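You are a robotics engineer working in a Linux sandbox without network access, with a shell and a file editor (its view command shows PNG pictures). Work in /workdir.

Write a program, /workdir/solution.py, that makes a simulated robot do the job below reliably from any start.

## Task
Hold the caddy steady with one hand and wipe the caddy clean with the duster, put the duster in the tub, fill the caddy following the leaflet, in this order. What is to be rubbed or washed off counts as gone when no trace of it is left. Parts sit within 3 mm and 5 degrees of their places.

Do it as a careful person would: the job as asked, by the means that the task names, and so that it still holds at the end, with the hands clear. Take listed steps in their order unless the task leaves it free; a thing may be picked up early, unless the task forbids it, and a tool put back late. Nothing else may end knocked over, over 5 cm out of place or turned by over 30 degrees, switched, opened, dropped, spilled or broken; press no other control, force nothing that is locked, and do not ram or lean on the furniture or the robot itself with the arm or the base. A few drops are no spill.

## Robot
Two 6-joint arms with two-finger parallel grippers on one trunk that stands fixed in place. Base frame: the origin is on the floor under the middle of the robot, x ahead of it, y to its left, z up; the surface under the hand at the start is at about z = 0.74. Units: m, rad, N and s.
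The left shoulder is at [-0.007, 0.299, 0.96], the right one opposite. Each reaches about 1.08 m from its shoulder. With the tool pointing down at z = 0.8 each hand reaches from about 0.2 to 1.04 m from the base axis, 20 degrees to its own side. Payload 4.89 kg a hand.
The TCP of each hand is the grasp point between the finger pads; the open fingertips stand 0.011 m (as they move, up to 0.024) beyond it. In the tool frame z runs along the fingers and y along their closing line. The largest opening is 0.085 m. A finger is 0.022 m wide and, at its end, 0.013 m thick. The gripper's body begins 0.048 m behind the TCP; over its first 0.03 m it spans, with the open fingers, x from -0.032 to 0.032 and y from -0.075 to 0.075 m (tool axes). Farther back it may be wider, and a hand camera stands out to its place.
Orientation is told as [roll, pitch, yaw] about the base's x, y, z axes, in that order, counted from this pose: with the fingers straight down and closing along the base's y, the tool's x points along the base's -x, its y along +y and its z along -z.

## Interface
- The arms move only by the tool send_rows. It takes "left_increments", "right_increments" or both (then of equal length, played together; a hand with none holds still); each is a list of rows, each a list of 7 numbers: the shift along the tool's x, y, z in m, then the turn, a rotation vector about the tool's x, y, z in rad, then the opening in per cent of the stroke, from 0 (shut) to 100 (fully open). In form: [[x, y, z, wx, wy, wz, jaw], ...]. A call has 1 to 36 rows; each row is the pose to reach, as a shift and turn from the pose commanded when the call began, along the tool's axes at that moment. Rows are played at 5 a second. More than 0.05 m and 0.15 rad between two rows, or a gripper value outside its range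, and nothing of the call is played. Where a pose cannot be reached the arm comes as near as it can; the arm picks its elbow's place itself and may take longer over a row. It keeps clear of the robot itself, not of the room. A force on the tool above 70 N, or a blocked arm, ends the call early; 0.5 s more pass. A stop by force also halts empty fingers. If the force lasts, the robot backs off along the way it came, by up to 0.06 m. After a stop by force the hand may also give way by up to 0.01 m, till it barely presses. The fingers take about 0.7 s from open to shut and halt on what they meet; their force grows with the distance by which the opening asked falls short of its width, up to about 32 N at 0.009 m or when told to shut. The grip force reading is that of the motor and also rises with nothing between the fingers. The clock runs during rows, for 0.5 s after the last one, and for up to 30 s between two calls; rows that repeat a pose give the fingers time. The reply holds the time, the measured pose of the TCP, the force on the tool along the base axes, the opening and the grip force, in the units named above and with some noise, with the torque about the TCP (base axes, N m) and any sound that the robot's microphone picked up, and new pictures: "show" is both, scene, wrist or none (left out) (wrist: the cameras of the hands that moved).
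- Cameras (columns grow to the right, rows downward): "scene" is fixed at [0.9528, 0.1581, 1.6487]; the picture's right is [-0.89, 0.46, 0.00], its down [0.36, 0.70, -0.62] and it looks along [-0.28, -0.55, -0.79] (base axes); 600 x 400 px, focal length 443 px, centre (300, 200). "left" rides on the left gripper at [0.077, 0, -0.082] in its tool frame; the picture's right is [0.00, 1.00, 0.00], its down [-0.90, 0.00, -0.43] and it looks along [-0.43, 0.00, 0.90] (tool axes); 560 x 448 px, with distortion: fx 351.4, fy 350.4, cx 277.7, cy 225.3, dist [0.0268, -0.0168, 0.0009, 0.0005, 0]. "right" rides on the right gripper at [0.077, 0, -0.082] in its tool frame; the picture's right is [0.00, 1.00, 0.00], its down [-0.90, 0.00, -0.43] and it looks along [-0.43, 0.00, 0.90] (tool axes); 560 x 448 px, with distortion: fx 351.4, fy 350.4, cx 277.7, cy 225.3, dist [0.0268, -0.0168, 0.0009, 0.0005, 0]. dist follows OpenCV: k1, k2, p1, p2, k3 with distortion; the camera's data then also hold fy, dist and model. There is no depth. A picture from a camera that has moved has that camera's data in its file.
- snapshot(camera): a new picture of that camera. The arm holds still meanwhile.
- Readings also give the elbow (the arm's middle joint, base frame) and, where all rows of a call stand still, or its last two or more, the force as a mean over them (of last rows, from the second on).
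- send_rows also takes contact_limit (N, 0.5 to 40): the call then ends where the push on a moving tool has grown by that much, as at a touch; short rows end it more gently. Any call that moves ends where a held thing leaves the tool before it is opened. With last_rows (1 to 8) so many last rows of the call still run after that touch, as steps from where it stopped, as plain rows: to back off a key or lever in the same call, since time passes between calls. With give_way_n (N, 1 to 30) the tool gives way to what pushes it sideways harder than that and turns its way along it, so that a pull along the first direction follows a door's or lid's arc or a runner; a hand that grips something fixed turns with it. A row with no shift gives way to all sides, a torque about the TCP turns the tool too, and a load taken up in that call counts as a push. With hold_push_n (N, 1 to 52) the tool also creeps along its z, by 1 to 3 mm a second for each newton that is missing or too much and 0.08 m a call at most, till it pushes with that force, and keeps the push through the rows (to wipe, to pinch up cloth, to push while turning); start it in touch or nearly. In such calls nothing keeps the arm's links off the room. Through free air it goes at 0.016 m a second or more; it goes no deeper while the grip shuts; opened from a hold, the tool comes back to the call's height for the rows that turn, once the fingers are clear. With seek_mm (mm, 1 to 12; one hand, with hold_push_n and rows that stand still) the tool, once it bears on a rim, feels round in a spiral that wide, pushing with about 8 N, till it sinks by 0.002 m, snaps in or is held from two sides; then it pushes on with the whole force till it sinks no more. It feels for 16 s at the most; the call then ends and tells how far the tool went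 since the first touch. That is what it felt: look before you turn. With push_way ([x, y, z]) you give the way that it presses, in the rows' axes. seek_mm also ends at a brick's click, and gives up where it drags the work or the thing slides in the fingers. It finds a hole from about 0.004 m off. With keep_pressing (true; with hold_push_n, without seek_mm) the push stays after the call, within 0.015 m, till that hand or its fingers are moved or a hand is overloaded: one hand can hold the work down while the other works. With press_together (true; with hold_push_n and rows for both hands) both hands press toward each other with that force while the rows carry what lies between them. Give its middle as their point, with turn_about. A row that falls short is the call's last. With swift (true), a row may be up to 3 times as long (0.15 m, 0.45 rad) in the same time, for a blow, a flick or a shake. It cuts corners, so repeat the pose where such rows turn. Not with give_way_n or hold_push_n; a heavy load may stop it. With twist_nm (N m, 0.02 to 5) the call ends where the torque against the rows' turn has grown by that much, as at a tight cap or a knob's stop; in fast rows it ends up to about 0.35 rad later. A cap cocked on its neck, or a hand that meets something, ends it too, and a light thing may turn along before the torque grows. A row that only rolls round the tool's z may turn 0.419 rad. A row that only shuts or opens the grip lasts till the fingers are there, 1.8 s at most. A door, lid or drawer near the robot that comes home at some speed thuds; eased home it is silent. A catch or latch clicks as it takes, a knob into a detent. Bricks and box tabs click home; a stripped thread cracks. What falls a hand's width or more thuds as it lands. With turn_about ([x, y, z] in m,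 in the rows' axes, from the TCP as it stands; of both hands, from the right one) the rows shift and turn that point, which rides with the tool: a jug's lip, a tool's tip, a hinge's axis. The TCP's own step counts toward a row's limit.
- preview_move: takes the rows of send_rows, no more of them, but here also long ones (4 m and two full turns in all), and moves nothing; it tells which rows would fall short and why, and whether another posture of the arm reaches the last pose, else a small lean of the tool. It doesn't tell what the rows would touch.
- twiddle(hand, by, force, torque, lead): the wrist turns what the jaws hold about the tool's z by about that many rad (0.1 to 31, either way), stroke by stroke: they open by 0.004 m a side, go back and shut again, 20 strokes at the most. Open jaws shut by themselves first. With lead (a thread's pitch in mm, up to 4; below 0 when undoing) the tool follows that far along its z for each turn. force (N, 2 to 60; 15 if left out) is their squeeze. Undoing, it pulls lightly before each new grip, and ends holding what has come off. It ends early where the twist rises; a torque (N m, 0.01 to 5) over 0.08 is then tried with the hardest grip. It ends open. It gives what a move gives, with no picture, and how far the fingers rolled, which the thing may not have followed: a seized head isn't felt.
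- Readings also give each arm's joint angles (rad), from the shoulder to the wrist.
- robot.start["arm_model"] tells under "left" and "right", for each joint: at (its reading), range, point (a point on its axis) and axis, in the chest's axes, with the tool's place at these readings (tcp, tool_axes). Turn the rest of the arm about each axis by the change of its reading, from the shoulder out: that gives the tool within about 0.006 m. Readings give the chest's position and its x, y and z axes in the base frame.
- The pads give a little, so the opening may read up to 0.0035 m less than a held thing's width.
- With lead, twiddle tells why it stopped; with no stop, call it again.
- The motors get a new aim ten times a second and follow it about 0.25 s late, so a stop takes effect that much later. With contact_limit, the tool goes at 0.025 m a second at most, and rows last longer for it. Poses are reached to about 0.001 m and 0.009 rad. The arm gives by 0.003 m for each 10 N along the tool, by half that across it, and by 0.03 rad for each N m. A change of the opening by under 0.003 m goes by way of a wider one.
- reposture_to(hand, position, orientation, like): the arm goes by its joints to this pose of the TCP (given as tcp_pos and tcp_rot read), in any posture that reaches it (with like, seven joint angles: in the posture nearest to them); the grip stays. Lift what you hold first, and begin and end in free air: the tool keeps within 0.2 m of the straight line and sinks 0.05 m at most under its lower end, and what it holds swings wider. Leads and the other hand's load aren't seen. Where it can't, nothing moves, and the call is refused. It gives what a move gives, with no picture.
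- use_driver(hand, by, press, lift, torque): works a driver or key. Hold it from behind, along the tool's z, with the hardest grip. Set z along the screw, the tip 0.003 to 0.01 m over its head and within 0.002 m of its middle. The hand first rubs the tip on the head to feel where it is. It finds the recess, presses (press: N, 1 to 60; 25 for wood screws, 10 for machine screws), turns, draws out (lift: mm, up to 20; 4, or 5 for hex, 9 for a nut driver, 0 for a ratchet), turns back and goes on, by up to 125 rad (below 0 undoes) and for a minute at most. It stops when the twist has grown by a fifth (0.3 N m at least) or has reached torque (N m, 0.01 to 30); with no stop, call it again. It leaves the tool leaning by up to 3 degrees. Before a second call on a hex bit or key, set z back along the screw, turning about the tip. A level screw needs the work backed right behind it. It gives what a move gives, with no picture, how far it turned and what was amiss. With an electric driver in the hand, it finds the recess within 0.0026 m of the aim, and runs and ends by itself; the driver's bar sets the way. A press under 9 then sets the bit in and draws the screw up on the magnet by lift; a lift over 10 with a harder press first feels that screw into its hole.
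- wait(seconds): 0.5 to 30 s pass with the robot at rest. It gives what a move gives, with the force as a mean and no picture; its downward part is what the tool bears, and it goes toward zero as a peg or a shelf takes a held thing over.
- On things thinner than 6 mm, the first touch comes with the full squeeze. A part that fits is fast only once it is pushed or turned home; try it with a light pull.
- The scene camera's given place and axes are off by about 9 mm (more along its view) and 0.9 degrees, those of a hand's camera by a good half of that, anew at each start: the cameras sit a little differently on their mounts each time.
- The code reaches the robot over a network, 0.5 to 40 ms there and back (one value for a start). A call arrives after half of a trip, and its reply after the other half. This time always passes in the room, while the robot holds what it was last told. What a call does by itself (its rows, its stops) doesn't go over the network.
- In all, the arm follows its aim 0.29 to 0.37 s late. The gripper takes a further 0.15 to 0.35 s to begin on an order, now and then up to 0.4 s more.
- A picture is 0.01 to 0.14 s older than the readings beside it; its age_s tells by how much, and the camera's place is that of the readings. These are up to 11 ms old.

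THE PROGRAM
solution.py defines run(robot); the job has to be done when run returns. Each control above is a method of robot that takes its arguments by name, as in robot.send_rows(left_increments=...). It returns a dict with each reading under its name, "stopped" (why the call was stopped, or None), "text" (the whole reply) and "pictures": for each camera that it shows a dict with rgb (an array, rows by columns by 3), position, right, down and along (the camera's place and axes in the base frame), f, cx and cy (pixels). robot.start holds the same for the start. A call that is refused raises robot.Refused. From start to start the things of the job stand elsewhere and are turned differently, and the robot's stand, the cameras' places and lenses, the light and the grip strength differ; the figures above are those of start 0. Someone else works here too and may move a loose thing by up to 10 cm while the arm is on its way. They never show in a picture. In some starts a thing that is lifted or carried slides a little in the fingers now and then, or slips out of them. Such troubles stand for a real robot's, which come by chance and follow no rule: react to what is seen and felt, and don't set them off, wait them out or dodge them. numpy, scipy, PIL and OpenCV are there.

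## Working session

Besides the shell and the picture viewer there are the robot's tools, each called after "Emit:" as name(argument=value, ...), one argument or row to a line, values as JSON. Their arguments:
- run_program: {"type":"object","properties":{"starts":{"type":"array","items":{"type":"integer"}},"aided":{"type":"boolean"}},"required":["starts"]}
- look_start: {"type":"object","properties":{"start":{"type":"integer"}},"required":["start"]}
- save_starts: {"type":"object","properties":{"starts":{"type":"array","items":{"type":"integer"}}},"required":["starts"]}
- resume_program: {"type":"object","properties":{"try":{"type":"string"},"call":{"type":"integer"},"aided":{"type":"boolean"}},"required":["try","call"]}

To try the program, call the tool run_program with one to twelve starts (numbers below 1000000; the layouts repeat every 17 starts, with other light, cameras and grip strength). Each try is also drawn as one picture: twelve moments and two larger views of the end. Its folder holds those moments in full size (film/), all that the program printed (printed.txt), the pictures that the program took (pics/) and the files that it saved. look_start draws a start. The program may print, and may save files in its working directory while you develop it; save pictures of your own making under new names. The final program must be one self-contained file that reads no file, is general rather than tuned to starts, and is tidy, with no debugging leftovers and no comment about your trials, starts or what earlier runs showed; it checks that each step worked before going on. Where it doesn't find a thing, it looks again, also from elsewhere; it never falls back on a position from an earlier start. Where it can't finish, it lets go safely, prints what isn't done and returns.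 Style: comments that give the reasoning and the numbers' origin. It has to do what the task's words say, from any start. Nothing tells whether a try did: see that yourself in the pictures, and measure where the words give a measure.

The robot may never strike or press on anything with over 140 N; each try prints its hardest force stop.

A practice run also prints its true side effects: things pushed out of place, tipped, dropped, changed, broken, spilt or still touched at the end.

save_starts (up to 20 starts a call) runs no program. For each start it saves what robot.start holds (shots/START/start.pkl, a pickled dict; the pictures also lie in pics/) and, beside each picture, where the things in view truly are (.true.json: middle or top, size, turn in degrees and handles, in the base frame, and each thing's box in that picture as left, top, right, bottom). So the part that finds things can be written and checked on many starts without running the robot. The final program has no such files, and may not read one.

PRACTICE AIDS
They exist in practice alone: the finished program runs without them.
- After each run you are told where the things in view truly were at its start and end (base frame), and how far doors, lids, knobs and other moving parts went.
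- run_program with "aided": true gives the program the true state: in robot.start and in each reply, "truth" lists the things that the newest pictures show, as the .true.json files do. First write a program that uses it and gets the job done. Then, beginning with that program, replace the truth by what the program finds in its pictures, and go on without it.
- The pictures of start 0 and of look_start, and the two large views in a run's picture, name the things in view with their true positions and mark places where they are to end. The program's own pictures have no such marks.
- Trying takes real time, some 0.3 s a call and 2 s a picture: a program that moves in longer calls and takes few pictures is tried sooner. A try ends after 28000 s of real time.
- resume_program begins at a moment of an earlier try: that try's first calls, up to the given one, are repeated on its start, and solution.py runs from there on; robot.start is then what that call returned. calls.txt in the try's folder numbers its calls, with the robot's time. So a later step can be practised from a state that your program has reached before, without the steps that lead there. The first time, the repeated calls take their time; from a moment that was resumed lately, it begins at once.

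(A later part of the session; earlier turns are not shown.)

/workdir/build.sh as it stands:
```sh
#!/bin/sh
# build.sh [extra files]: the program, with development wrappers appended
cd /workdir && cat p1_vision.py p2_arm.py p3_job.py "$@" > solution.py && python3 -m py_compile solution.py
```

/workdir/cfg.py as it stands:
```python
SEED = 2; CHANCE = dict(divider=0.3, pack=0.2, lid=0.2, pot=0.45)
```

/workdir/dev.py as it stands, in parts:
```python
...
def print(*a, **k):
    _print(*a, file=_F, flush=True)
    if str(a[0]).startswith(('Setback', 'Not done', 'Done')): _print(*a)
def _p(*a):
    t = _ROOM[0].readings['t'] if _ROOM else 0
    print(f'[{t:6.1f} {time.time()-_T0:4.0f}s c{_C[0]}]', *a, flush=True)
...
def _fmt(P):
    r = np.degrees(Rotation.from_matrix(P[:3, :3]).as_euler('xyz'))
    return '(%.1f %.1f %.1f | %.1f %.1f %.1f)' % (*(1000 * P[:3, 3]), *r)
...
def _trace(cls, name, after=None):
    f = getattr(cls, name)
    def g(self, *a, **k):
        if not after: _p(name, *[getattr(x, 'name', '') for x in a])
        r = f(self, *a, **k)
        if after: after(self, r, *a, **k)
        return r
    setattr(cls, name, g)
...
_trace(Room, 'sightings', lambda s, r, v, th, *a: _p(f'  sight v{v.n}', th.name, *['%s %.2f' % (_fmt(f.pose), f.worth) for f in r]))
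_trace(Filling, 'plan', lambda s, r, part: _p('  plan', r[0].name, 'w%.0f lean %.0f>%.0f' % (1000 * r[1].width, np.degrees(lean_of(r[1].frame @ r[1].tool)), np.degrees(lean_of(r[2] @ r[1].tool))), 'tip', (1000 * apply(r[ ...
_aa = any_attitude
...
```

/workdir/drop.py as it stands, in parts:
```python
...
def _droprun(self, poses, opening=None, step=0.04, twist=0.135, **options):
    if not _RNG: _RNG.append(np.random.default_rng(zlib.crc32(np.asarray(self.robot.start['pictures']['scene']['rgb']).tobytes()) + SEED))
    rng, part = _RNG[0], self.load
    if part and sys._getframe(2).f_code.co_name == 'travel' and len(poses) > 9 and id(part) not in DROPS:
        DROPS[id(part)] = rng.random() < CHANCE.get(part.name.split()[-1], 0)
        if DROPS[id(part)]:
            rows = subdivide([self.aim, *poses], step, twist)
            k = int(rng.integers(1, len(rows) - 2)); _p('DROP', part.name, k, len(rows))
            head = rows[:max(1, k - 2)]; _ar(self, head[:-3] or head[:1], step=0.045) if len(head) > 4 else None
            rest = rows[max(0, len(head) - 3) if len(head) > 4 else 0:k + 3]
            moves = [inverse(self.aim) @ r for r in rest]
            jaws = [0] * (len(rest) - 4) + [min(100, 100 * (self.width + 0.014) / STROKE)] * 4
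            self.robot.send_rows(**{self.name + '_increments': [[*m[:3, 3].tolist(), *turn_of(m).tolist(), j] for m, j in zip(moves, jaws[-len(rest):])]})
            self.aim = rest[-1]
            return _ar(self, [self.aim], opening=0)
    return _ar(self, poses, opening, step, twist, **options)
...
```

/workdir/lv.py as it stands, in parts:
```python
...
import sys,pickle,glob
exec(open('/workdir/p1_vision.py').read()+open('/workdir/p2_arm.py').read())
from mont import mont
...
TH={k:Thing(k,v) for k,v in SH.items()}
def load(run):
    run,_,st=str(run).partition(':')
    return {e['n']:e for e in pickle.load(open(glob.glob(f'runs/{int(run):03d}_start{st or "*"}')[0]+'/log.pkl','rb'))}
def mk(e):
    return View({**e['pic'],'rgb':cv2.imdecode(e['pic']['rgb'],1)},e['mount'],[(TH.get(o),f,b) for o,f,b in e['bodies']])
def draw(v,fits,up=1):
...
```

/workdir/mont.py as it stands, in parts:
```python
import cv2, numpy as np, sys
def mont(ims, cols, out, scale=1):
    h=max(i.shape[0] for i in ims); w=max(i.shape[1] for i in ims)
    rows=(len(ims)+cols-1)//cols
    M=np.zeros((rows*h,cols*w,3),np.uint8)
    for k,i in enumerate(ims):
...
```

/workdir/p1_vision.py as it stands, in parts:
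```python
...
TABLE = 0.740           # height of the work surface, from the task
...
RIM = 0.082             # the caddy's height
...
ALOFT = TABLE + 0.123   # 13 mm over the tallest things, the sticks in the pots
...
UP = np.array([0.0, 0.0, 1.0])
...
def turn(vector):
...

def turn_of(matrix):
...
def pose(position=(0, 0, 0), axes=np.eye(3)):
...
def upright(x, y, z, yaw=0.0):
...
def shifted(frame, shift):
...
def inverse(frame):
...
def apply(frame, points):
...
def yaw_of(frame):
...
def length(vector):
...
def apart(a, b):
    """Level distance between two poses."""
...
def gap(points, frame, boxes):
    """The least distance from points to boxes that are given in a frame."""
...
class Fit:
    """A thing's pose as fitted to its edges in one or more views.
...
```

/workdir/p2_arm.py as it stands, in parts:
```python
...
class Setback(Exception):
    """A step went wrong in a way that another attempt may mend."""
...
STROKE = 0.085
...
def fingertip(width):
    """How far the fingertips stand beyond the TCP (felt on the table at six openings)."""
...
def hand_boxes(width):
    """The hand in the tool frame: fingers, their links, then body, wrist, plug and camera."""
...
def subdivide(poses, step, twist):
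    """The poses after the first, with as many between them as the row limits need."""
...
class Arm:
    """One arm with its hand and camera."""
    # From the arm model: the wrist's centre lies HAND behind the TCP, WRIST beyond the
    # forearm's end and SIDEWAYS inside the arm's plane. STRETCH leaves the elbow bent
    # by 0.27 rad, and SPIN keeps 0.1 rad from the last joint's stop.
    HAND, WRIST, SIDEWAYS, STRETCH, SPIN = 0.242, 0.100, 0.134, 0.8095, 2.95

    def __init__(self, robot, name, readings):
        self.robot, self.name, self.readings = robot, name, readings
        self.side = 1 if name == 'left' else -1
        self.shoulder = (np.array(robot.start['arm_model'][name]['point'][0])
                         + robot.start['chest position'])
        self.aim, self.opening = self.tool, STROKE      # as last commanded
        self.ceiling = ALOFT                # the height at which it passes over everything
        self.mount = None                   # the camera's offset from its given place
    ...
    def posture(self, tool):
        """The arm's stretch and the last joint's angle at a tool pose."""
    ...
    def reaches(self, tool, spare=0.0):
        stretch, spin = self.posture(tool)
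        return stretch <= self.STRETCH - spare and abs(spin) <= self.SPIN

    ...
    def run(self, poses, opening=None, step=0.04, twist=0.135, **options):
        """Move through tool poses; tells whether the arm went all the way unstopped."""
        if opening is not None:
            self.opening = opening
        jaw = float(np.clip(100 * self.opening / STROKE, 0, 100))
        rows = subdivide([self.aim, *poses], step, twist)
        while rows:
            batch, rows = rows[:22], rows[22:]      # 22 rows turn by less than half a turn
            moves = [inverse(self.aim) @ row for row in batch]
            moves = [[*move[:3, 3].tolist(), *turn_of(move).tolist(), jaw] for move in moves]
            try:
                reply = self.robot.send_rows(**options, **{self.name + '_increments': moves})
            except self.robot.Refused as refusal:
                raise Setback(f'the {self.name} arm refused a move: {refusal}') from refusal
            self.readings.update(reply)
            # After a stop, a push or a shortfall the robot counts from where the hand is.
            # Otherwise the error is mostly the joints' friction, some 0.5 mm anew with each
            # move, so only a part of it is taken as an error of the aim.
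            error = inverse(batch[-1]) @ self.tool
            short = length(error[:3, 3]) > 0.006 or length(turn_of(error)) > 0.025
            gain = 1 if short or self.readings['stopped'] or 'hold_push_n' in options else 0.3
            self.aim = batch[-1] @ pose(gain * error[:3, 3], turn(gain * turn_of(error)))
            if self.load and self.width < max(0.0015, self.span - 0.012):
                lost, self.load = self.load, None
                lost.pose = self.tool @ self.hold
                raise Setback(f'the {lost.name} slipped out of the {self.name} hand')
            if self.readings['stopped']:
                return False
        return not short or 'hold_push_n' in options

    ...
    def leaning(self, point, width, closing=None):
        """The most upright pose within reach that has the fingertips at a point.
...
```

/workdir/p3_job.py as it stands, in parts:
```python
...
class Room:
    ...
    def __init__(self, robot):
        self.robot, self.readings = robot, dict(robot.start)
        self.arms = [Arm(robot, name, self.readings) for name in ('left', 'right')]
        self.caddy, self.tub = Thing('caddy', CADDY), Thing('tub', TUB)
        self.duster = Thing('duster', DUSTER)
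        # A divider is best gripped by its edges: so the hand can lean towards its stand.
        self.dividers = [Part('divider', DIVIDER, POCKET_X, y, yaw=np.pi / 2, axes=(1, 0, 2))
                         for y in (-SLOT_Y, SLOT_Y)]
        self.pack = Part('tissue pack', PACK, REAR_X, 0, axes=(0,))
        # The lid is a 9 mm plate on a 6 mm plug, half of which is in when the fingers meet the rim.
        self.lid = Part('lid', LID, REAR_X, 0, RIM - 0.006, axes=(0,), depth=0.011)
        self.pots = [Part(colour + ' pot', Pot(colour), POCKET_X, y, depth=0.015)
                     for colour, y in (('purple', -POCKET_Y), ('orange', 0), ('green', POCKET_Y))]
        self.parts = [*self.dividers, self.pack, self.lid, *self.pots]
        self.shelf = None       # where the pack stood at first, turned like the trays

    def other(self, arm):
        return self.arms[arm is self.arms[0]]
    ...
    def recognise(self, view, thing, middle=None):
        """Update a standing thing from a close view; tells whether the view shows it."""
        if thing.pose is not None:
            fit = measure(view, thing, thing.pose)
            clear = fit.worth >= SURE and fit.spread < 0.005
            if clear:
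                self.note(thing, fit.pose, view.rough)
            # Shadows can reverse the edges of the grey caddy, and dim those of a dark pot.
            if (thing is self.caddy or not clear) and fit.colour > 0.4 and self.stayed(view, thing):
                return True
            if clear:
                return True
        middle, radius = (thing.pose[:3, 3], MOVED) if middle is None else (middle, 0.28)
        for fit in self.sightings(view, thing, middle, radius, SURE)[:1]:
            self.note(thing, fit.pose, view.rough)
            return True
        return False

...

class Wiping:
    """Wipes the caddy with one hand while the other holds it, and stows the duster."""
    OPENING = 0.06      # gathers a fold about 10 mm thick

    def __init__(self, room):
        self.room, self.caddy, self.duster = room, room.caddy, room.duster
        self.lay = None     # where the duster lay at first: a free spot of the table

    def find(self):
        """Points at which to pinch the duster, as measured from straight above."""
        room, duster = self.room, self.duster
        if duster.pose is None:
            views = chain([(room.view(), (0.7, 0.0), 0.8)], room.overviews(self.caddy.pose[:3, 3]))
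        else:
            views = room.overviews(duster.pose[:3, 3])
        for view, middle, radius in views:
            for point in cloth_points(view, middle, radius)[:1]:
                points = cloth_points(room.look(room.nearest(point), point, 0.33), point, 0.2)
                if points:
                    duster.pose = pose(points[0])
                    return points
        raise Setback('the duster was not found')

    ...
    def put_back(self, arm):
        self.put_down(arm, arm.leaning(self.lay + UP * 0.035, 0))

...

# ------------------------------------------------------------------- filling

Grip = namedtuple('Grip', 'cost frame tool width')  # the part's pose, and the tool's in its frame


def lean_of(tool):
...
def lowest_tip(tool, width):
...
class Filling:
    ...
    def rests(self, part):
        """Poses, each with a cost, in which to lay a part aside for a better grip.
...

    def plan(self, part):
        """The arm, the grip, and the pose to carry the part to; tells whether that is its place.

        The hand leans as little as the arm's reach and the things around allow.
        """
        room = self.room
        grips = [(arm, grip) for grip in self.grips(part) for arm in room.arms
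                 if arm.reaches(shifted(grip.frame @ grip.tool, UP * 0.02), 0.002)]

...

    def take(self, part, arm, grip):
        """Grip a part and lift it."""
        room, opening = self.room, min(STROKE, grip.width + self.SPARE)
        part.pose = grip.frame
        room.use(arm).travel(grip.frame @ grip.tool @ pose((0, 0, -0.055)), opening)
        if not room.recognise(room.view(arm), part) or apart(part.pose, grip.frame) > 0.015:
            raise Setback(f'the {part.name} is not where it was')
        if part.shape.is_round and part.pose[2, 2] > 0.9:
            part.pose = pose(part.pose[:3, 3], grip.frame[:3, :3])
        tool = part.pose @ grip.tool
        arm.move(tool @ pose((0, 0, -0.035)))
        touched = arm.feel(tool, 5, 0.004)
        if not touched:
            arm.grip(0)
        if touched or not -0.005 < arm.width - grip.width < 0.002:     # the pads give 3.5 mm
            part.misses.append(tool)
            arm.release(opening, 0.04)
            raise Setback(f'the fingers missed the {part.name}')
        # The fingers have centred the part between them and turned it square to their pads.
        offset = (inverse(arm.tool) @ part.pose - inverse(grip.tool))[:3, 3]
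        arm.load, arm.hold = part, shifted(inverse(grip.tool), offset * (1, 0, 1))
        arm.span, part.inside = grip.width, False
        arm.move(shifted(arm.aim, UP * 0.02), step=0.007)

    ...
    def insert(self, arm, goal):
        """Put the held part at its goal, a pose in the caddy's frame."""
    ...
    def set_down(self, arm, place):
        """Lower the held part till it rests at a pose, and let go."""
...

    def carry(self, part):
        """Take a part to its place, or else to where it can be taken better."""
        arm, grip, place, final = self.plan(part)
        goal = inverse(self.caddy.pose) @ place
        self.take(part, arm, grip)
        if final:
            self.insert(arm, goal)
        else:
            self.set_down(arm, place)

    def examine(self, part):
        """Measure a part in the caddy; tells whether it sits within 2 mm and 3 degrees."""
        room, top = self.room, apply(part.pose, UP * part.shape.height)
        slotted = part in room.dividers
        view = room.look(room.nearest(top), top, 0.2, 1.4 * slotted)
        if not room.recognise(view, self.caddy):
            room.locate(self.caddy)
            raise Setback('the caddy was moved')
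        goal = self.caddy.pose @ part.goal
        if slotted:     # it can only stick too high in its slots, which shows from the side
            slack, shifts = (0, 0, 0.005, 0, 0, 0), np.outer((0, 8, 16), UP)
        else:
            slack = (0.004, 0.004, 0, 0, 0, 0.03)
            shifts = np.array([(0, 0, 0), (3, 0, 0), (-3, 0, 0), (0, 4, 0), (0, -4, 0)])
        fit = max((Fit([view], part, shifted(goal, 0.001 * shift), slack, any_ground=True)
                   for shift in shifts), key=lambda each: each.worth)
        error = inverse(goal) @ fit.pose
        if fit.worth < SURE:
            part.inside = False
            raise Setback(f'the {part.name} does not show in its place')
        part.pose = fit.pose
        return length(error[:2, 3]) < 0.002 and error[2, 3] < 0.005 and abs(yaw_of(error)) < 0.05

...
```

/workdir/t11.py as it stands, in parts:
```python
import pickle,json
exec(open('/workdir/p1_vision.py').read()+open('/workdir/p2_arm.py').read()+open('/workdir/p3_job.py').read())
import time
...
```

```bash
cd /workdir && python3 - <<'EOF'
def sub(s,a,b):
    assert s.count(a)==1,(s.count(a),a)
    return s.replace(a,b)
s=open('p2_arm.py').read()
s=sub(s,'''    # by 0.27 rad, and SPIN keeps 0.1 rad from the last joint's stop.
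    HAND, WRIST, SIDEWAYS, STRETCH, SPIN = 0.242, 0.100, 0.134, 0.8095, 2.95
''','''    # by 0.27 rad, FOLD keeps the arm off the trunk, and SPIN keeps 0.1 rad from the last
    # joint's stop.
    HAND, WRIST, SIDEWAYS, STRETCH, FOLD, SPIN = 0.242, 0.100, 0.134, 0.8095, 0.29, 2.95
''')
s=sub(s,"return stretch <= self.STRETCH - spare and","return self.FOLD <= stretch <= self.STRETCH - spare and")
s=sub(s,"            batch, rows = rows[:22], rows[22:]      # 22 rows turn by less than half a turn\n","            batch = rows[:22]       # 22 rows turn by less than half a turn\n")
a=s.index("            # After a stop, a push or a shortfall"); b=s.index("            if self.load and self.width <")
s=s[:a]+'''            # After a stop, a push or a shortfall the robot counts from where the hand is.
            # Otherwise an error of up to 2 mm is mostly the joints' friction, anew with each
            # move, so only a part of that is taken as an error of the aim.
            error = inverse(batch[-1]) @ self.tool
            shift, rotation = error[:3, 3], turn_of(error)
            short = length(shift) > 0.012 or length(rotation) > 0.04
            if not (short or self.readings['stopped'] or 'hold_push_n' in options):
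                shift, rotation = shift * (1 - 0.0014 / max(length(shift), 0.002)), 0.3 * rotation
            self.aim = batch[-1] @ pose(shift, turn(rotation))
            rows = subdivide([self.aim, *rows[22:]], step, twist)
'''+s[b:]
open('p2_arm.py','w').write(s)

s=open('p3_job.py').read()
s=sub(s,'''        """Update a standing thing from a close view; tells whether the view shows it."""
        if thing.pose is not None:
''','''        """Update a standing thing from a close view; tells whether the view shows it."""
        if thing.pose is not None and thing.pose[2, 2] < 0.99:
            # A fallen part has been measured from three sides, which one view cannot better.
            fit = Fit([view], thing, thing.pose, (0.002,) * 3 + (0.03,) * 3, reach=6,
                      any_ground=True)
            if fit.support >= 0.5 and apart(fit.pose, thing.pose) < 0.005:
                return True
        elif thing.pose is not None:
''')
s=sub(s,'''        self.shelf = None       # where the pack stood at first, turned like the trays
''','''        self.shelf = None       # where the pack stood at first, turned like the trays
        self.lay = None         # where the duster lay at first: a free spot of the table
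''')
s=sub(s,'''        self.lay = None     # where the duster lay at first: a free spot of the table

    def find''','''
    def find''')
a=s.index("class Wiping"); b=s.index("# ------------------------------------------------------------------- filling")
w=s[a:b].replace("arm.leaning(self.lay + UP","arm.leaning(self.room.lay + UP").replace("self.lay","room.lay")
s=s[:a]+w+s[b:]
a=s.index("    def plan(self, part):"); b=s.index("    def take(self, part, arm, grip):")
s=s[:a]+'''    def plan(self, part, places, final=False):
        """The best way, if there is one, to carry a part to one of these places and their costs.

        The hand leans as little as the arm's reach and the things around allow.
        `final` says that the place is the part's own in the caddy.
        """
        room, options, clearances = self.room, [], {}
        grips = [(arm, grip) for grip in self.grips(part) for arm in room.arms
                 if arm.reaches(shifted(grip.frame @ grip.tool, UP * 0.02), 0.002)]
        for (arm, grip), (cost, place), twin in product(grips, places, part.twins):
            start, end = grip.frame @ grip.tool, place @ twin @ grip.tool
            if lean_of(end) > self.MOST_LEAN:
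                continue
            # The fingers stay over the rim, so a part falls the last of the way.
            floor = TABLE + RIM if final else place[2, 3] - 0.03
            fall = max(0, floor - lowest_tip(end, grip.width))
            above = shifted(end, UP * (part.entry + 0.015 if final else 0.03))
            # On its way up the part may be drawn in by 2 cm without meeting its neighbours.
            lifted = shifted(start, UP * (ALOFT - part.pose[2, 3]))
            if (fall < 0.035 and arm.reaches(above, 0.005)
                    and arm.posture(lifted)[0] < arm.STRETCH + 0.015):
                spins = arm.posture(start)[1], arm.posture(above)[1]
                cost += (grip.cost + lean_of(end) / 2 + 15 * fall
                         + 0.05 * (abs(spins[1] - spins[0]) + abs(spins[0]))
                         + 0.5 * (length(turn_of(inverse(start) @ end)) > 2.2))
                options.append((cost, Plan(part, arm, grip, place @ twin)))

        def clearance(grip):
            if id(grip) not in clearances:
                opening = min(STROKE, grip.width + self.SPARE)
                own = gap(part.shape.points, grip.tool, hand_boxes(grip.width)[6:])
                clearances[id(grip)] = min([own] + [
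                    room.clearance(grip.frame @ grip.tool @ pose((0, 0, -back)), opening, part)
                    for back in (0, 0.025, 0.055) if own > 0])
            return clearances[id(grip)]

        options.sort(key=lambda option: option[0])
        return next((plan for least, (_, plan) in product((0.003, 0.0008), options)
                     if clearance(plan.grip) >= least), None)

    def detours(self, part):
        """Plans to lay a part aside, or else to move a pot in its way to where the duster lay."""
        room = self.room
        yield self.plan(part, self.rests(part))
        for pot in sorted(room.pots, key=lambda pot: apart(pot.pose, part.pose)):
            if pot is not part and not pot.inside and apart(pot.pose, part.pose) < 0.12:
                place = upright(*room.lay, yaw_of(room.shelf)) @ pose((0, pot.goal[1, 3], 0))
                yield self.plan(pot, [(0, place)])

'''+s[b:]
s=sub(s,'''Grip = namedtuple('Grip', 'cost frame tool width')  # the part's pose, and the tool's in its frame
''','''Grip = namedtuple('Grip', 'cost frame tool width')  # the part's pose, and the tool's in its frame
Plan = namedtuple('Plan', 'part arm grip place')
''')
a=s.index("    def carry(self, part):"); b=s.index("    def examine(self, part):")
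s=s[:a]+'''    def carry(self, part):
        """Take a part to its place, or else see to it that it can be taken better."""
        direct = self.plan(part, [(0, self.caddy.pose @ part.goal)], final=True)
        plan = direct or next(filter(None, self.detours(part)), None)
        if not plan:
            raise Setback(f'no hand can take the {part.name} where it is')
        self.take(plan.part, plan.arm, plan.grip)
        if direct:
            self.insert(plan.arm, inverse(self.caddy.pose) @ plan.place)
        else:
            self.set_down(plan.arm, plan.place)

'''+s[b:]
open('p3_job.py','w').write(s)
s=open('dev.py').read()
a=s.index("_trace(Filling, 'plan'"); b=s.index("\n",a)
s=s[:a]+"""_trace(Filling, 'plan', lambda s, r, part, places, final=False: _p('  plan', part.name, None) if not r else _p('  plan', part.name, r.arm.name, 'w%.0f lean %.0f>%.0f' % (1000 * r.grip.width, np.degrees(lean_of(r.grip.frame @ r.grip.tool)), np.degrees(lean_of(r.place @ r.grip.tool))), 'tip', (1000 * apply(r.grip.tool, UP * fingertip(r.grip.width))).round(), 'to', _fmt(r.place), final))"""+s[b:]
open('dev.py','w').write(s)
EOF
grep -n "lay" p3_job.py | cut -c1-140
cat > g3.py <<'EOF'
exec(open('/workdir/lv.py').read().split("if __name__")[0])
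for run,name,ns,n0 in (('19:4','green pot',range(58,66),57),('19:16','green pot',range(62,70),61)):
    L=load(run); P=L[n0]['fits'][-1][3]; th=TH[name]
    for n in ns:
        if not any(f[0]==name for f in L[n]['fits']): continue
        v=mk(L[n]); f=Fit([v],th,P,(0.002,)*3+(0.03,)*3,reach=6,any_ground=True)
        g=[Fit([v],th,shifted(P,d),(0.002,)*3+(0.03,)*3,reach=6,any_ground=True).support for d in ((0.015,0,0),(0,0.015,0),(-0.03,0,0),(0,-0.05,0))]
        print(run,n,round(f.support,2),round(1000*apart(f.pose,P),1),'false',np.round(g,2))
EOF
python3 g3.py
```

```text
41:        self.lay = None         # where the duster lay at first: a free spot of the table
359:        self.put_down(arm, arm.leaning(self.room.lay + UP * 0.035, 0))
429:            room.lay = points[0] if room.lay is None else room.lay
431:            wiper = room.arms[int(apply(inverse(self.caddy.pose), room.lay)[1] < 0)]
434:        wiper.travel(wiper.aloft(wiper.leaning(room.lay, 0)))
441:                    wiper.travel(wiper.aloft(wiper.leaning(room.lay, 0)))
543:        """Poses, each with a cost, in which to lay a part aside for a better grip.
601:        """Plans to lay a part aside, or else to move a pot in its way to where the duster lay."""
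606:                place = upright(*room.lay, yaw_of(room.shelf)) @ pose((0, pot.goal[1, 3], 0))
685:        # A divider has 1 mm of play to either side; if a part lands on the rim, try beside it.
19:4 58 0.95 1.3 false [0.34 0.32 0.31 0.4 ]
19:4 60 0.85 0.7 false [0.18 0.15 0.16 0.09]
19:4 61 0.92 1.5 false [0.37 0.32 0.35 0.42]
19:4 63 0.85 0.7 false [0.   0.16 0.14 0.  ]
19:4 64 0.91 1.4 false [0.37 0.33 0.3  0.44]
19:16 63 0.84 0.4 false [0.1  0.26 0.05 0.17]
19:16 65 0.85 0.5 false [0.17 0.22 0.   0.16]
19:16 67 0.9 0.3 false [0.15 0.2  0.   0.13]
19:16 69 0.85 0.2 false [0.12 0.25 0.05 0.19]
```

```bash
cd /workdir && sed -i 's/if fit.support >= 0.5 and apart(fit.pose, thing.pose) < 0.005/if fit.support >= SURE and apart(fit.pose, thing.pose) < 0.005/' p3_job.py && sed -i "s/k = int(rng.integers(1, len(rows) - 2)); _p('DROP'/k = int(rng.integers(1, 7 if part.name == 'divider' and rng.random() < 0.6 else len(rows) - 2)); _print('DROP', part.name); _p('DROP'/" drop.py && echo 'SEED = 3; CHANCE = dict(divider=0.5, pack=0.15, lid=0.15, pot=0.35)' > cfg.py && ./build.sh dev.py drop.py cfg.py && echo ok
```

```text
ok
```

Emit:
run_program(
  starts=[0,2,4,7,8,10,11,16],
  aided=true,
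)

```text
start 0: the program ran to its end; ended at 563 s after 279 calls; force stops 0; side effects: none; picture: runs/022_start0/film.png
truly, at the start (base frame, m): caddy middle [0.708, -0.338, 0.781], turned -131.0 degrees; duster middle [0.883, -0.141, 0.747]; duster tub top [0.96, -0.336, 0.744], turned -134.0 degrees; pocket divider middle [0.685, -0.674, 0.783], turned -136.0 degrees; pocket divider middle [0.623, -0.733, 0.783], turned -136.0 degrees; tissue pack middle [0.525, -0.574, 0.778], turned -135.0 degrees; slotted lid middle [0.461, -0.51, 0.76], turned -135.0 degrees; sugar pot middle [0.538, -0.709, 0.797], turned -136.0 degrees; stirrer pot middle [0.665, -0.588, 0.797], turned -136.0 degrees; toothpick pot middle [0.601, -0.649, 0.797], turned -136.0 degrees; tissue tray middle [0.492, -0.541, 0.746], turned -135.0 degrees; pot tray middle [0.621, -0.669, 0.75], turned -136.0 degrees
truly, at the end (base frame, m): caddy middle [0.709, -0.338, 0.781], turned -131.0 degrees; duster middle [0.982, -0.32, 0.772]; pocket divider middle [0.709, -0.29, 0.782], turned -41.0 degrees; pocket divider middle [0.661, -0.346, 0.782], turned -40.0 degrees; tissue pack middle [0.733, -0.358, 0.777], turned -130.0 degrees; slotted lid middle [0.733, -0.359, 0.823], turned -131.0 degrees; sugar pot middle [0.733, -0.261, 0.796], turned -131.0 degrees; stirrer pot middle [0.685, -0.317, 0.796], turned -131.0 degrees; toothpick pot middle [0.637, -0.375, 0.796], turned -131.0 degrees; tissue tray middle [0.492, -0.541, 0.746], turned -135.0 degrees; pot tray middle [0.621, -0.669, 0.75], turned -136.0 degrees
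Done.

start 2: the program ran to its end; ended at 618 s after 289 calls; force stops 0; side effects: none; picture: runs/022_start2/film.png
truly, at the start (base frame, m): caddy middle [0.741, 0.253, 0.781], turned -103.0 degrees; duster middle [0.724, 0.524, 0.747]; duster tub top [0.922, 0.483, 0.744], turned -94.0 degrees; pocket divider middle [0.953, 0.008, 0.783], turned -90.0 degrees; pocket divider middle [0.953, -0.078, 0.783], turned -90.0 degrees; tissue pack middle [0.777, -0.035, 0.778], turned -90.0 degrees; slotted lid middle [0.686, -0.035, 0.76], turned -90.0 degrees; sugar pot middle [0.877, -0.123, 0.797], turned -90.0 degrees; stirrer pot middle [0.877, 0.053, 0.797], turned -90.0 degrees; toothpick pot middle [0.877, -0.035, 0.797], turned -90.0 degrees; tissue tray middle [0.73, -0.035, 0.746], turned -90.0 degrees
truly, at the end (base frame, m): caddy middle [0.741, 0.253, 0.781], turned -103.0 degrees; duster middle [0.925, 0.479, 0.768]; pocket divider middle [0.719, 0.296, 0.782], turned -13.0 degrees; pocket divider middle [0.702, 0.224, 0.782], turned -13.0 degrees; tissue pack middle [0.772, 0.247, 0.777], turned -103.0 degrees; slotted lid middle [0.771, 0.246, 0.823], turned -103.0 degrees; sugar pot middle [0.729, 0.332, 0.796], turned -103.0 degrees; stirrer pot middle [0.71, 0.259, 0.796], turned -103.0 degrees; toothpick pot middle [0.693, 0.188, 0.796], turned -104.0 degrees
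DROP divider
Setback: the divider slipped out of the right hand
Done.

start 4: the program ran to its end; ended at 1092 s after 470 calls; force stops 0; side effects: none; picture: runs/022_start4/film.png
truly, at the start (base frame, m): caddy middle [0.758, 0.244, 0.781], turned -84.0 degrees; duster middle [0.724, 0.524, 0.747]; duster tub top [0.959, 0.438, 0.744], turned -90.0 degrees; pocket divider middle [0.953, 0.008, 0.783], turned -90.0 degrees; pocket divider middle [0.953, -0.078, 0.783], turned -90.0 degrees; tissue pack middle [0.777, -0.035, 0.778], turned -90.0 degrees; slotted lid middle [0.686, -0.035, 0.76], turned -90.0 degrees; sugar pot middle [0.877, -0.123, 0.797], turned -90.0 degrees; stirrer pot middle [0.877, 0.053, 0.797], turned -90.0 degrees; toothpick pot middle [0.877, -0.035, 0.797], turned -90.0 degrees
truly, at the end (base frame, m): caddy middle [0.758, 0.244, 0.781], turned -83.0 degrees; duster middle [0.964, 0.433, 0.768]; pocket divider middle [0.723, 0.277, 0.782], turned -173.0 degrees; tissue pack middle [0.788, 0.249, 0.777], turned -83.0 degrees; slotted lid middle [0.788, 0.248, 0.823], turned -83.0 degrees; sugar pot middle [0.717, 0.314, 0.796], turned -84.0 degrees; stirrer pot middle [0.727, 0.239, 0.796], turned -177.0 degrees; toothpick pot middle [0.735, 0.167, 0.796], turned 116.0 degrees
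DROP divider
Setback: the divider slipped out of the left hand
DROP orange pot
Setback: the orange pot slipped out of the left hand
DROP purple pot
Setback: the purple pot slipped out of the right hand
Done.

start 7: the program ran to its end; ended at 3058 s after 1092 calls; force stops 0; side effects: caddy stirrer on the floor; picture: runs/022_start7/film.png
truly, at the start (base frame, m): caddy middle [0.728, 0.244, 0.781], turned -73.0 degrees; duster middle [0.724, 0.524, 0.747]; duster tub top [0.915, 0.483, 0.744], turned -91.0 degrees; pocket divider middle [0.953, 0.008, 0.783], turned -90.0 degrees; pocket divider middle [0.953, -0.078, 0.783], turned -90.0 degrees; tissue pack middle [0.777, -0.035, 0.778], turned -90.0 degrees; slotted lid middle [0.686, -0.035, 0.76], turned -90.0 degrees; sugar pot middle [0.877, -0.123, 0.797], turned -90.0 degrees; stirrer pot middle [0.877, 0.053, 0.797], turned -90.0 degrees; toothpick pot middle [0.877, -0.035, 0.797], turned -90.0 degrees; tissue tray middle [0.73, -0.035, 0.746], turned -90.0 degrees
truly, at the end (base frame, m): caddy middle [0.728, 0.243, 0.781], turned -73.0 degrees; duster middle [0.919, 0.476, 0.768]; pocket divider middle [0.687, 0.269, 0.782], turned 17.0 degrees; pocket divider middle [0.71, 0.198, 0.782], turned 17.0 degrees; tissue pack middle [0.758, 0.252, 0.777], turned -72.0 degrees; slotted lid middle [0.758, 0.252, 0.823], turned -72.0 degrees; sugar pot middle [0.877, -0.123, 0.797], turned -90.0 degrees; stirrer pot middle [0.285, 0.636, 0.026], turned 85.0 degrees; toothpick pot middle [0.72, 0.164, 0.796], turned -177.0 degrees
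DROP divider
Setback: the divider slipped out of the right hand
DROP orange pot
Setback: the orange pot slipped out of the left hand
DROP tissue pack
Setback: the tissue pack slipped out of the left hand
DROP purple pot
Setback: the purple pot slipped out of the right hand
Setback: the orange pot was not found
Setback: the orange pot was not found
Setback: the orange pot was not found
Setback: the orange pot was not found
Setback: the orange pot was not found
Setback: the orange pot was not found
Not done: put in the orange pot, put in the green pot, check the lid, check the purple pot, check the orange pot, check the green pot, check the duster

start 8: the program ran to its end; ended at 1034 s after 442 calls; force stops 0; side effects: none; picture: runs/022_start8/film.png
truly, at the start (base frame, m): caddy middle [0.745, 0.276, 0.781], turned -83.0 degrees; duster middle [0.724, 0.524, 0.747]; duster tub top [0.911, 0.448, 0.744], turned -88.0 degrees; pocket divider middle [0.953, 0.008, 0.783], turned -90.0 degrees; pocket divider middle [0.953, -0.078, 0.783], turned -90.0 degrees; tissue pack middle [0.777, -0.035, 0.778], turned -90.0 degrees; slotted lid middle [0.686, -0.035, 0.76], turned -90.0 degrees; sugar pot middle [0.877, -0.123, 0.797], turned -90.0 degrees; stirrer pot middle [0.877, 0.053, 0.797], turned -90.0 degrees; toothpick pot middle [0.877, -0.035, 0.797], turned -90.0 degrees; tub middle [0.911, 0.448, 0.767], turned -88.0 degrees
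truly, at the end (base frame, m): caddy middle [0.676, 0.238, 0.781], turned -83.0 degrees; duster middle [0.918, 0.441, 0.769]; pocket divider middle [0.642, 0.27, 0.782], turned 7.0 degrees; pocket divider middle [0.65, 0.197, 0.782], turned -173.0 degrees; tissue pack middle [0.708, 0.242, 0.777], turned -82.0 degrees; slotted lid middle [0.707, 0.242, 0.823], turned -83.0 degrees; sugar pot middle [0.637, 0.308, 0.796], turned -83.0 degrees; stirrer pot middle [0.645, 0.234, 0.796], turned 79.0 degrees; toothpick pot middle [0.655, 0.159, 0.796], turned 137.0 degrees
Setback: the caddy is not where it was
DROP divider
Setback: the divider slipped out of the right hand
DROP purple pot
Setback: the purple pot slipped out of the right hand
DROP orange pot
Setback: the orange pot slipped out of the left hand
Done.

start 10: the program ran to its end; ended at 955 s after 417 calls; force stops 0; side effects: none; picture: runs/022_start10/film.png
truly, at the start (base frame, m): caddy middle [0.756, 0.244, 0.781], turned -92.0 degrees; duster middle [0.724, 0.524, 0.747]; duster tub top [0.914, 0.464, 0.744], turned -93.0 degrees; pocket divider middle [0.961, 0.007, 0.783], turned -90.0 degrees; pocket divider middle [0.962, -0.079, 0.783], turned -90.0 degrees; tissue pack middle [0.777, -0.035, 0.778], turned -90.0 degrees; slotted lid middle [0.686, -0.035, 0.76], turned -90.0 degrees; sugar pot middle [0.886, -0.125, 0.797], turned -90.0 degrees; stirrer pot middle [0.885, 0.051, 0.797], turned -90.0 degrees; toothpick pot middle [0.886, -0.037, 0.797], turned -90.0 degrees
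truly, at the end (base frame, m): caddy middle [0.756, 0.243, 0.781], turned -93.0 degrees; duster middle [0.916, 0.454, 0.77]; pocket divider middle [0.727, 0.282, 0.782], turned -3.0 degrees; pocket divider middle [0.724, 0.208, 0.782], turned -3.0 degrees; tissue pack middle [0.787, 0.241, 0.777], turned -93.0 degrees; slotted lid middle [0.787, 0.242, 0.823], turned -93.0 degrees; sugar pot middle [0.729, 0.319, 0.796], turned 20.0 degrees; stirrer pot middle [0.726, 0.245, 0.796], turned -93.0 degrees; toothpick pot middle [0.721, 0.17, 0.796], turned -83.0 degrees
DROP divider
Setback: the divider slipped out of the right hand
DROP tissue pack
Setback: the tissue pack slipped out of the left hand
Setback: the green pot slipped out of the left hand
Setback: the green pot is not where it was
Setback: the green pot is not where it was
Setback: the green pot is not where it was
Setback: the green pot is not where it was
Done.

start 11: the program ran to its end; ended at 715 s after 322 calls; force stops 0; side effects: none; picture: runs/022_start11/film.png
truly, at the start (base frame, m): caddy middle [0.732, 0.267, 0.781], turned -107.0 degrees; duster middle [0.724, 0.524, 0.747]; duster tub top [0.92, 0.455, 0.744], turned -90.0 degrees; pocket divider middle [0.953, 0.008, 0.783], turned -90.0 degrees; pocket divider middle [0.953, -0.078, 0.783], turned -90.0 degrees; tissue pack middle [0.777, -0.035, 0.778], turned -90.0 degrees; slotted lid middle [0.686, -0.035, 0.76], turned -90.0 degrees; sugar pot middle [0.877, -0.123, 0.797], turned -90.0 degrees; stirrer pot middle [0.877, 0.053, 0.797], turned -90.0 degrees; toothpick pot middle [0.877, -0.035, 0.797], turned -90.0 degrees; tissue tray middle [0.73, -0.035, 0.746], turned -90.0 degrees
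truly, at the end (base frame, m): caddy middle [0.732, 0.266, 0.781], turned -107.0 degrees; duster middle [0.922, 0.448, 0.768]; pocket divider middle [0.714, 0.31, 0.782], turned -17.0 degrees; pocket divider middle [0.693, 0.239, 0.782], turned -17.0 degrees; tissue pack middle [0.763, 0.256, 0.777], turned -107.0 degrees; slotted lid middle [0.762, 0.256, 0.823], turned -107.0 degrees; sugar pot middle [0.724, 0.347, 0.796], turned -107.0 degrees; stirrer pot middle [0.703, 0.275, 0.796], turned -107.0 degrees; toothpick pot middle [0.681, 0.203, 0.796], turned -107.0 degrees
DROP divider
Setback: the divider slipped out of the right hand
DROP tissue pack
Setback: the tissue pack slipped out of the left hand
Done.

start 16: the program ran to its end; ended at 859 s after 373 calls; force stops 0; side effects: none; picture: runs/022_start16/film.png
truly, at the start (base frame, m): caddy middle [0.687, -0.334, 0.781], turned -144.0 degrees; duster middle [0.883, -0.141, 0.747]; duster tub top [0.978, -0.329, 0.744], turned -134.0 degrees; pocket divider middle [0.691, -0.679, 0.783], turned -134.0 degrees; pocket divider middle [0.631, -0.741, 0.783], turned -134.0 degrees; tissue pack middle [0.527, -0.579, 0.778], turned -132.0 degrees; slotted lid middle [0.46, -0.518, 0.76], turned -132.0 degrees; sugar pot middle [0.545, -0.72, 0.797], turned -134.0 degrees; stirrer pot middle [0.668, -0.594, 0.797], turned -134.0 degrees; toothpick pot middle [0.606, -0.657, 0.797], turned -134.0 degrees
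truly, at the end (base frame, m): caddy middle [0.687, -0.336, 0.781], turned -144.0 degrees; duster middle [0.978, -0.334, 0.769]; pocket divider middle [0.699, -0.29, 0.782], turned -54.0 degrees; pocket divider middle [0.639, -0.333, 0.782], turned -54.0 degrees; tissue pack middle [0.631, -0.553, 0.775], turned -145.0 degrees; slotted lid middle [0.46, -0.518, 0.76], turned -132.0 degrees; sugar pot middle [0.545, -0.72, 0.797], turned -134.0 degrees; stirrer pot middle [0.884, -0.145, 0.792], turned -133.0 degrees; toothpick pot middle [0.606, -0.657, 0.797], turned -134.0 degrees; tissue tray middle [0.492, -0.548, 0.746], turned -132.0 degrees; pot tray middle [0.627, -0.676, 0.75], turned -134.0 degrees
Setback: the divider slipped out of the right hand
DROP divider
Setback: the divider slipped out of the right hand
Setback: the divider does not sit in its place
Setback: the divider does not sit in its place
DROP tissue pack
Setback: the tissue pack slipped out of the right hand
Setback: no hand can take the tissue pack where it is
Setback: no hand can take the tissue pack where it is
Setback: no hand can take the tissue pack where it is
Setback: no hand can take the tissue pack where it is
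Setback: no hand can take the tissue pack where it is
Not done: put in the tissue pack, put in the lid, put in the purple pot, put in the orange pot, put in the green pot, check the lid, check the purple pot, check the orange pot, check the green pot, check the duster
```

```bash
cd /workdir && f(){ grep -v " refine \|sight v\|confirm\|truth [a-z]* [a-z]* off\|caddy" | cut -c1-200; }; echo S10; grep -A90 "green pot slipped" runs/022_start10/log.txt | f | head -34; echo S16;  grep "Setback\|STUDY\|plan\|DROP\|check\|nudge\|set_down" runs/022_start16/log.txt | cut -c1-230 | head -40
```

```text
S10
Setback: the green pot slipped out of the left hand
[ 659.5 1601s c295] locate green pot
[ 669.0 1609s c298]   fit v67 recognise green pot (848.4 -52.8 862.0 | 0.6 -0.1 -2.1) d (-3.6 -3.6 0.0 | -0.0 -0.0 -0.1) sup 0.08 sh 1.00 col 0.27 w 0.05 sp 0.48
[ 669.0 1609s c298]   fit v67 recognise green pot (848.6 -52.1 860.2 | 0.6 -0.1 -2.1) d (-3.4 -2.8 -1.8 | -0.0 -0.0 -0.1) sup 0.08 sh 1.00 col 0.27 w 0.05 sp 3.69
[ 686.0 1636s c307] STUDY 69 green pot [ 0.879 -0.023  0.77 ] (array([ 0.879, -0.025,  0.771]), array([ 0.32,  0.95, -0.03]), np.float64(0.89)) [([0.88, -0.021, 0.771], 90)]
[ 686.0 1637s c307]   plan green pot None
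[ 686.0 1642s c307]   plan green pot right w51 lean 0>2 tip [-8.  0. 48.] to (793.9 -35.2 770.5 | -0.2 -90.0 0.0) False
[ 686.0 1642s c307] take green pot right 
[ 706.6 1654s c310]   fit v72 recognise green pot (862.8 -71.0 772.0 | -179.9 -89.5 71.6) d (-0.0 -0.4 -1.0 | 0.1 1.3 0.0) sup 0.84 sh 1.00 col 1.00 w 0.84 sp 0.26
[ 710.0 1656s c312]   feel False err [ 1.5 -0.5 -0.4] F [0.0, -0.4, -0.7]
[ 712.2 1657s c313]   grip 0 0.0507 22.6
[ 713.5 1659s c314] set_down right 
[ 723.6 1667s c317]   reply send_rows stopped in row 2 (right hand): the force on the tool changed by as much as was asked; the commanded pose now l []
[ 724.9 1667s c317]   feel True err [ 1.5 -0.1  2.2] F [0.6, -0.8, 0.4]
[ 726.2 1668s c318]   grip 0.065 0.0656 0.0
[ 727.7 1669s c319] locate green pot
[ 734.9 1675s c322]   fit v73 recognise green pot (793.7 -39.4 770.8 | -176.6 -90.0 176.0) d (0.3 -4.2 0.2 | -0.4 -0.0 0.0) sup 0.94 sh 1.00 col 0.62 w 0.94 sp 0.81
[ 734.9 1676s c322]   plan green pot left w51 lean 48>42 tip [-5.  0. 82.] to (728.4 318.3 743.5 | 0.0 0.0 -3.0) True
[ 734.9 1676s c322] take green pot left 
[ 747.0 1685s c326]   fit v74 recognise green pot (797.7 -39.6 770.0 | 178.5 -89.7 178.4) d (-0.5 -4.4 -3.8 | -2.9 -0.3 0.0) sup 0.50 sh 1.00 col 0.14 w 0.27 sp 1.07
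Setback: the green pot is not where it was
[ 751.7 1689s c328] locate green pot
[ 761.1 1696s c331]   fit v76 recognise green pot (793.5 -39.3 770.4 | -178.6 -90.0 178.1) d (-0.1 -4.0 0.4 | -0.4 -0.0 0.0) sup 0.91 sh 1.00 col 0.63 w 0.91 sp 0.82
[ 761.1 1696s c331]   plan green pot left w51 lean 48>42 tip [-5.  0. 82.] to (728.3 318.4 743.5 | 0.0 0.0 -3.0) True
[ 761.1 1696s c331] take green pot left 
[ 773.2 1705s c335]   fit v77 recognise green pot (793.8 -39.9 770.2 | 178.8 -90.0 178.8) d (-0.3 -4.7 0.1 | -2.3 -0.0 0.0) sup 0.59 sh 1.00 col 0.23 w 0.37 sp 0.71
Setback: the green pot is not where it was
[ 777.9 1710s c337] locate green pot
[ 787.3 1720s c340]   fit v79 recognise green pot (794.0 -39.3 770.5 | 179.6 -89.5 179.8) d (0.0 -4.0 -0.2 | -0.4 -0.5 -0.0) sup 0.94 sh 1.00 col 0.54 w 0.88 sp 0.78
[ 787.3 1721s c340]   plan green pot left w51 lean 48>42 tip [-5.  0. 82.] to (728.3 318.6 743.5 | 0.0 0.0 -3.0) True
[ 787.3 1721s c340] take green pot left 
[ 799.5 1732s c344]   fit v80 recognise green pot (793.8 -39.7 770.0 | -1.3 -89.9 -1.2) d (-0.5 -4.5 0.1 | -2.3 0.1 -0.0) sup 0.59 sh 1.00 col 0.23 w 0.37 sp 0.70
Setback: the green pot is not where it was
[ 804.2 1738s c346] locate green pot
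S16
[ 274.0 1244s c116] STUDY 31 green pot [ 0.548 -0.725  0.77 ] (array([ 0.546, -0.72 ,  0.793]), array([0., 0., 1.]), np.float64(0.93)) [([0.545, -0.72, 0.797], 0)]
[ 288.4 1264s c120]   plan divider right w56 lean 0>0 tip [ 0.  0. 60.] to (639.6 -331.7 743.5 | 0.0 0.0 35.8) True
Setback: the divider slipped out of the right hand
[ 329.1 1328s c140] STUDY 40 divider [ 0.653 -0.667  0.77 ] (array([ 0.633, -0.678,  0.785]), array([ 0., -0.,  1.]), np.float64(1.0)) [([0.691, -0.679, 0.783], 0), ([0.633, -0.678, 0.783], 0)]
[ 329.1 1330s c140]   plan divider right w56 lean 0>0 tip [-0.  0. 60.] to (639.7 -331.8 743.5 | 0.0 0.0 -144.2) True
[ 374.1 1375s c159]   check divider True [ 0.  -0.  -1.5]
[ 382.0 1384s c162]   plan divider right w56 lean 0>0 tip [ 0.  0. 60.] to (699.7 -289.1 743.5 | 0.0 0.0 35.8) True
[ 393.5 1394s c168] DROP divider 8 20
Setback: the divider slipped out of the right hand
[ 407.0 1412s c177]   plan divider right w56 lean 42>42 tip [-5.  0. 62.] to (699.3 -289.3 743.5 | 0.0 0.0 35.9) True
[ 444.3 1448s c196]   check divider False [-0.  -0.   6.4]
[ 444.3 1448s c196] nudge divider
[ 466.6 1467s c205]   check divider False [-0.   0.   7.1]
[ 466.6 1467s c205] nudge divider
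[ 489.0 1485s c214]   check divider False [-0.  0.  6.]
[ 489.0 1485s c214] nudge divider
[ 511.1 1504s c223]   check divider False [-0.   0.   6.1]
[ 511.1 1504s c223] nudge divider
[ 533.4 1523s c232]   check divider False [ 0.  -0.   6.5]
[ 533.4 1523s c232] nudge divider
Setback: the divider does not sit in its place
[ 557.0 1544s c242]   check divider False [-0. -0.  6.]
[ 557.0 1544s c242] nudge divider
[ 579.6 1563s c251]   check divider False [-0.  -0.   5.7]
[ 579.6 1563s c251] nudge divider
[ 602.1 1581s c260]   check divider False [ 0. -0.  6.]
[ 602.1 1581s c260] nudge divider
[ 624.3 1602s c269]   check divider False [ 0. -0.  6.]
[ 624.3 1602s c269] nudge divider
[ 646.6 1619s c278]   check divider False [ 0.  -0.   6.3]
[ 646.6 1619s c278] nudge divider
[ 668.7 1635s c287]   check divider False [ 0.  -0.   5.4]
[ 668.7 1635s c287] nudge divider
Setback: the divider does not sit in its place
[ 693.1 1654s c297]   check divider False [0. 0. 6.]
[ 693.1 1654s c297] nudge divider
[ 715.6 1672s c306]   check divider False [0.  0.  5.1]
[ 715.6 1672s c306] nudge divider
[ 738.0 1697s c315]   check divider True [0.  0.  3.8]
[ 745.9 1707s c318]   plan tissue pack right w50 lean 0>0 tip [ 0.  0. 50.] to (706.1 -361.6 743.5 | 0.0 0.0 -54.2) True
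```

```bash
cd /workdir && grep -n "c196\]\|c187\]\|c188\]\|c19[0-5]\]" runs/022_start16/log.txt | cut -c1-190 | head -24; grep "Setback\|STUDY\|plan\|DROP\|check\|nudge\|set_down" runs/022_start16/log.txt | cut -c1-230 | sed -n '41,52p'; N=$(grep "c196\].*examine" runs/022_start16/log.txt | head -1 | sed 's/.*fit v\([0-9]*\).*/\1/'); M=$(grep "recognise tissue pack" runs/022_start16/log.txt | tail -1 | sed 's/.*fit v\([0-9]*\).*/\1/'); echo $N $M; python3 lv.py 22:16 "[$N,$N+5,$M]" 3 1
```

```text
179:[ 428.8 1431s c187]   feel False err [ 0.6 -0.6 -0.5] F [0.6, -0.4, -0.3]
184:[ 433.6 1437s c191]   feel False err [ 0.4 -0.   0.2] F [0.4, -0.3, -0.4]
185:[ 436.5 1439s c192]   feel False err [-0.2 -0.1  0.2] F [-0.3, -0.2, 0.1]
186:[ 438.3 1441s c193]   grip 0.0635 0.0635 0.1
187:[ 444.3 1448s c196]   fit v55 recognise caddy (687.2 -335.8 740.0 | 0.0 0.0 -54.2) d (0.1 -0.2 0.0 | 0.0 0.0 0.0) sup 0.77 sh 0.82 col 1.00 w 0.77 sp 0.07
188:[ 444.3 1448s c196]   fit v55 stayed caddy (687.2 -335.8 740.0 | 0.0 0.0 -54.2) d (-0.0 -0.0 0.0 | 0.0 0.0 0.0) sup 0.91 sh 0.82 col 1.00 w 0.91 sp 0.07
189:[ 444.3 1448s c196]   fit v55 <genexpr> divider (699.3 -289.3 749.9 | 0.0 0.0 35.8) d (-0.0 0.0 6.4 | 0.0 0.0 -0.0) sup 1.00 sh 0.28 col 0.90 w 1.00 sp 1.79
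190:[ 444.3 1448s c196]   fit v55 <genexpr> divider (699.3 -289.3 751.1 | 0.0 0.0 35.8) d (-0.0 0.0 -0.4 | 0.0 0.0 -0.0) sup 0.94 sh 0.30 col 0.90 w 0.94 sp 1.75
191:[ 444.3 1448s c196]   fit v55 <genexpr> divider (699.3 -289.3 752.3 | 0.0 0.0 35.8) d (-0.0 0.0 -7.2 | 0.0 0.0 -0.0) sup 0.94 sh 0.30 col 0.90 w 0.94 sp 1.78
192:[ 444.3 1448s c196]   check divider False [-0.  -0.   6.4]
193:[ 444.3 1448s c196] nudge divider
[ 759.4 1721s c324] DROP tissue pack 9 16
Setback: the tissue pack slipped out of the right hand
[ 788.8 1760s c340] STUDY 76 tissue pack [ 0.618 -0.546  0.77 ] (array([ 0.631, -0.553,  0.775]), array([ 0.58, -0.82,  0.01]), np.float64(0.75)) [([0.631, -0.553, 0.775], 90)]
[ 788.8 1760s c340]   plan tissue pack None
[ 788.8 1760s c340]   plan tissue pack None
[ 788.8 1763s c340]   plan orange pot right w51 lean 0>0 tip [ 0.  0. 80.] to (884.6 -144.1 740.0 | 0.0 0.0 -43.1) False
[ 811.0 1777s c346] set_down right 
[ 830.4 1793s c354]   plan tissue pack None
[ 830.4 1793s c354]   plan tissue pack None
Setback: no hand can take the tissue pack where it is
[ 836.6 1799s c358]   plan tissue pack None
[ 836.6 1799s c358]   plan tissue pack None
88Traceback (most recent call last):
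  File "/workdir/lv.py", line 29, in <module>
    for n in eval(sys.argv[2]):
             ~~~~^^^^^^^^^^^^^
  File "<string>", line 1
    [,+5,88]
     ^
SyntaxError: invalid syntax
```

View /workdir/my/a.png

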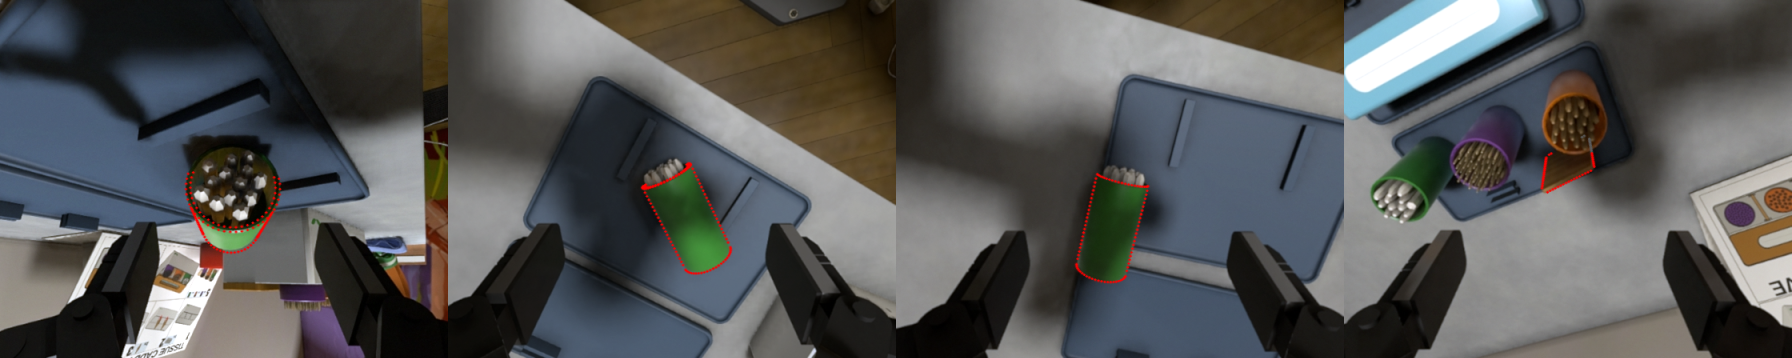

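```bash
cd /workdir && python3 - <<'EOF'
exec(open('/workdir/lv.py').read().split("if __name__")[0])
L=load('22:16'); e=L[55]; v=mk(e)
fs=[f for f in e['fits'] if f[0]=='divider']; print(len(fs))
a=draw(v,[('divider',fs[0][2],(0,0,255))],2)[150:750,200:950]
b=draw(v,[('divider',fs[0][3],(0,255,0))],2)[150:750,200:950]
c=draw(mk(L[88]),[],1)
mont([a,b,cv2.resize(c,(750,600))],3,'my/a.png',0.8)
EOF
grep -h "check divider" runs/022_start[0-9]*/log.txt runs/019*/log.txt| grep -v False | awk '{print $NF}' | tr -d ']' | sort -n | tr '\n' ' '
```

```text
3
-4.8 -4.5 -1.5 -1. -0.7 -0.4 -0.3 -0.3 -0.2 -0. -0. 0.4 0.5 0.6 0.7 0.7 0.8 0.8 1. 1. 1.1 1.1 1.2 1.3 1.3 1.4 1.4 1.4 1.6 3.8 4.9 
```

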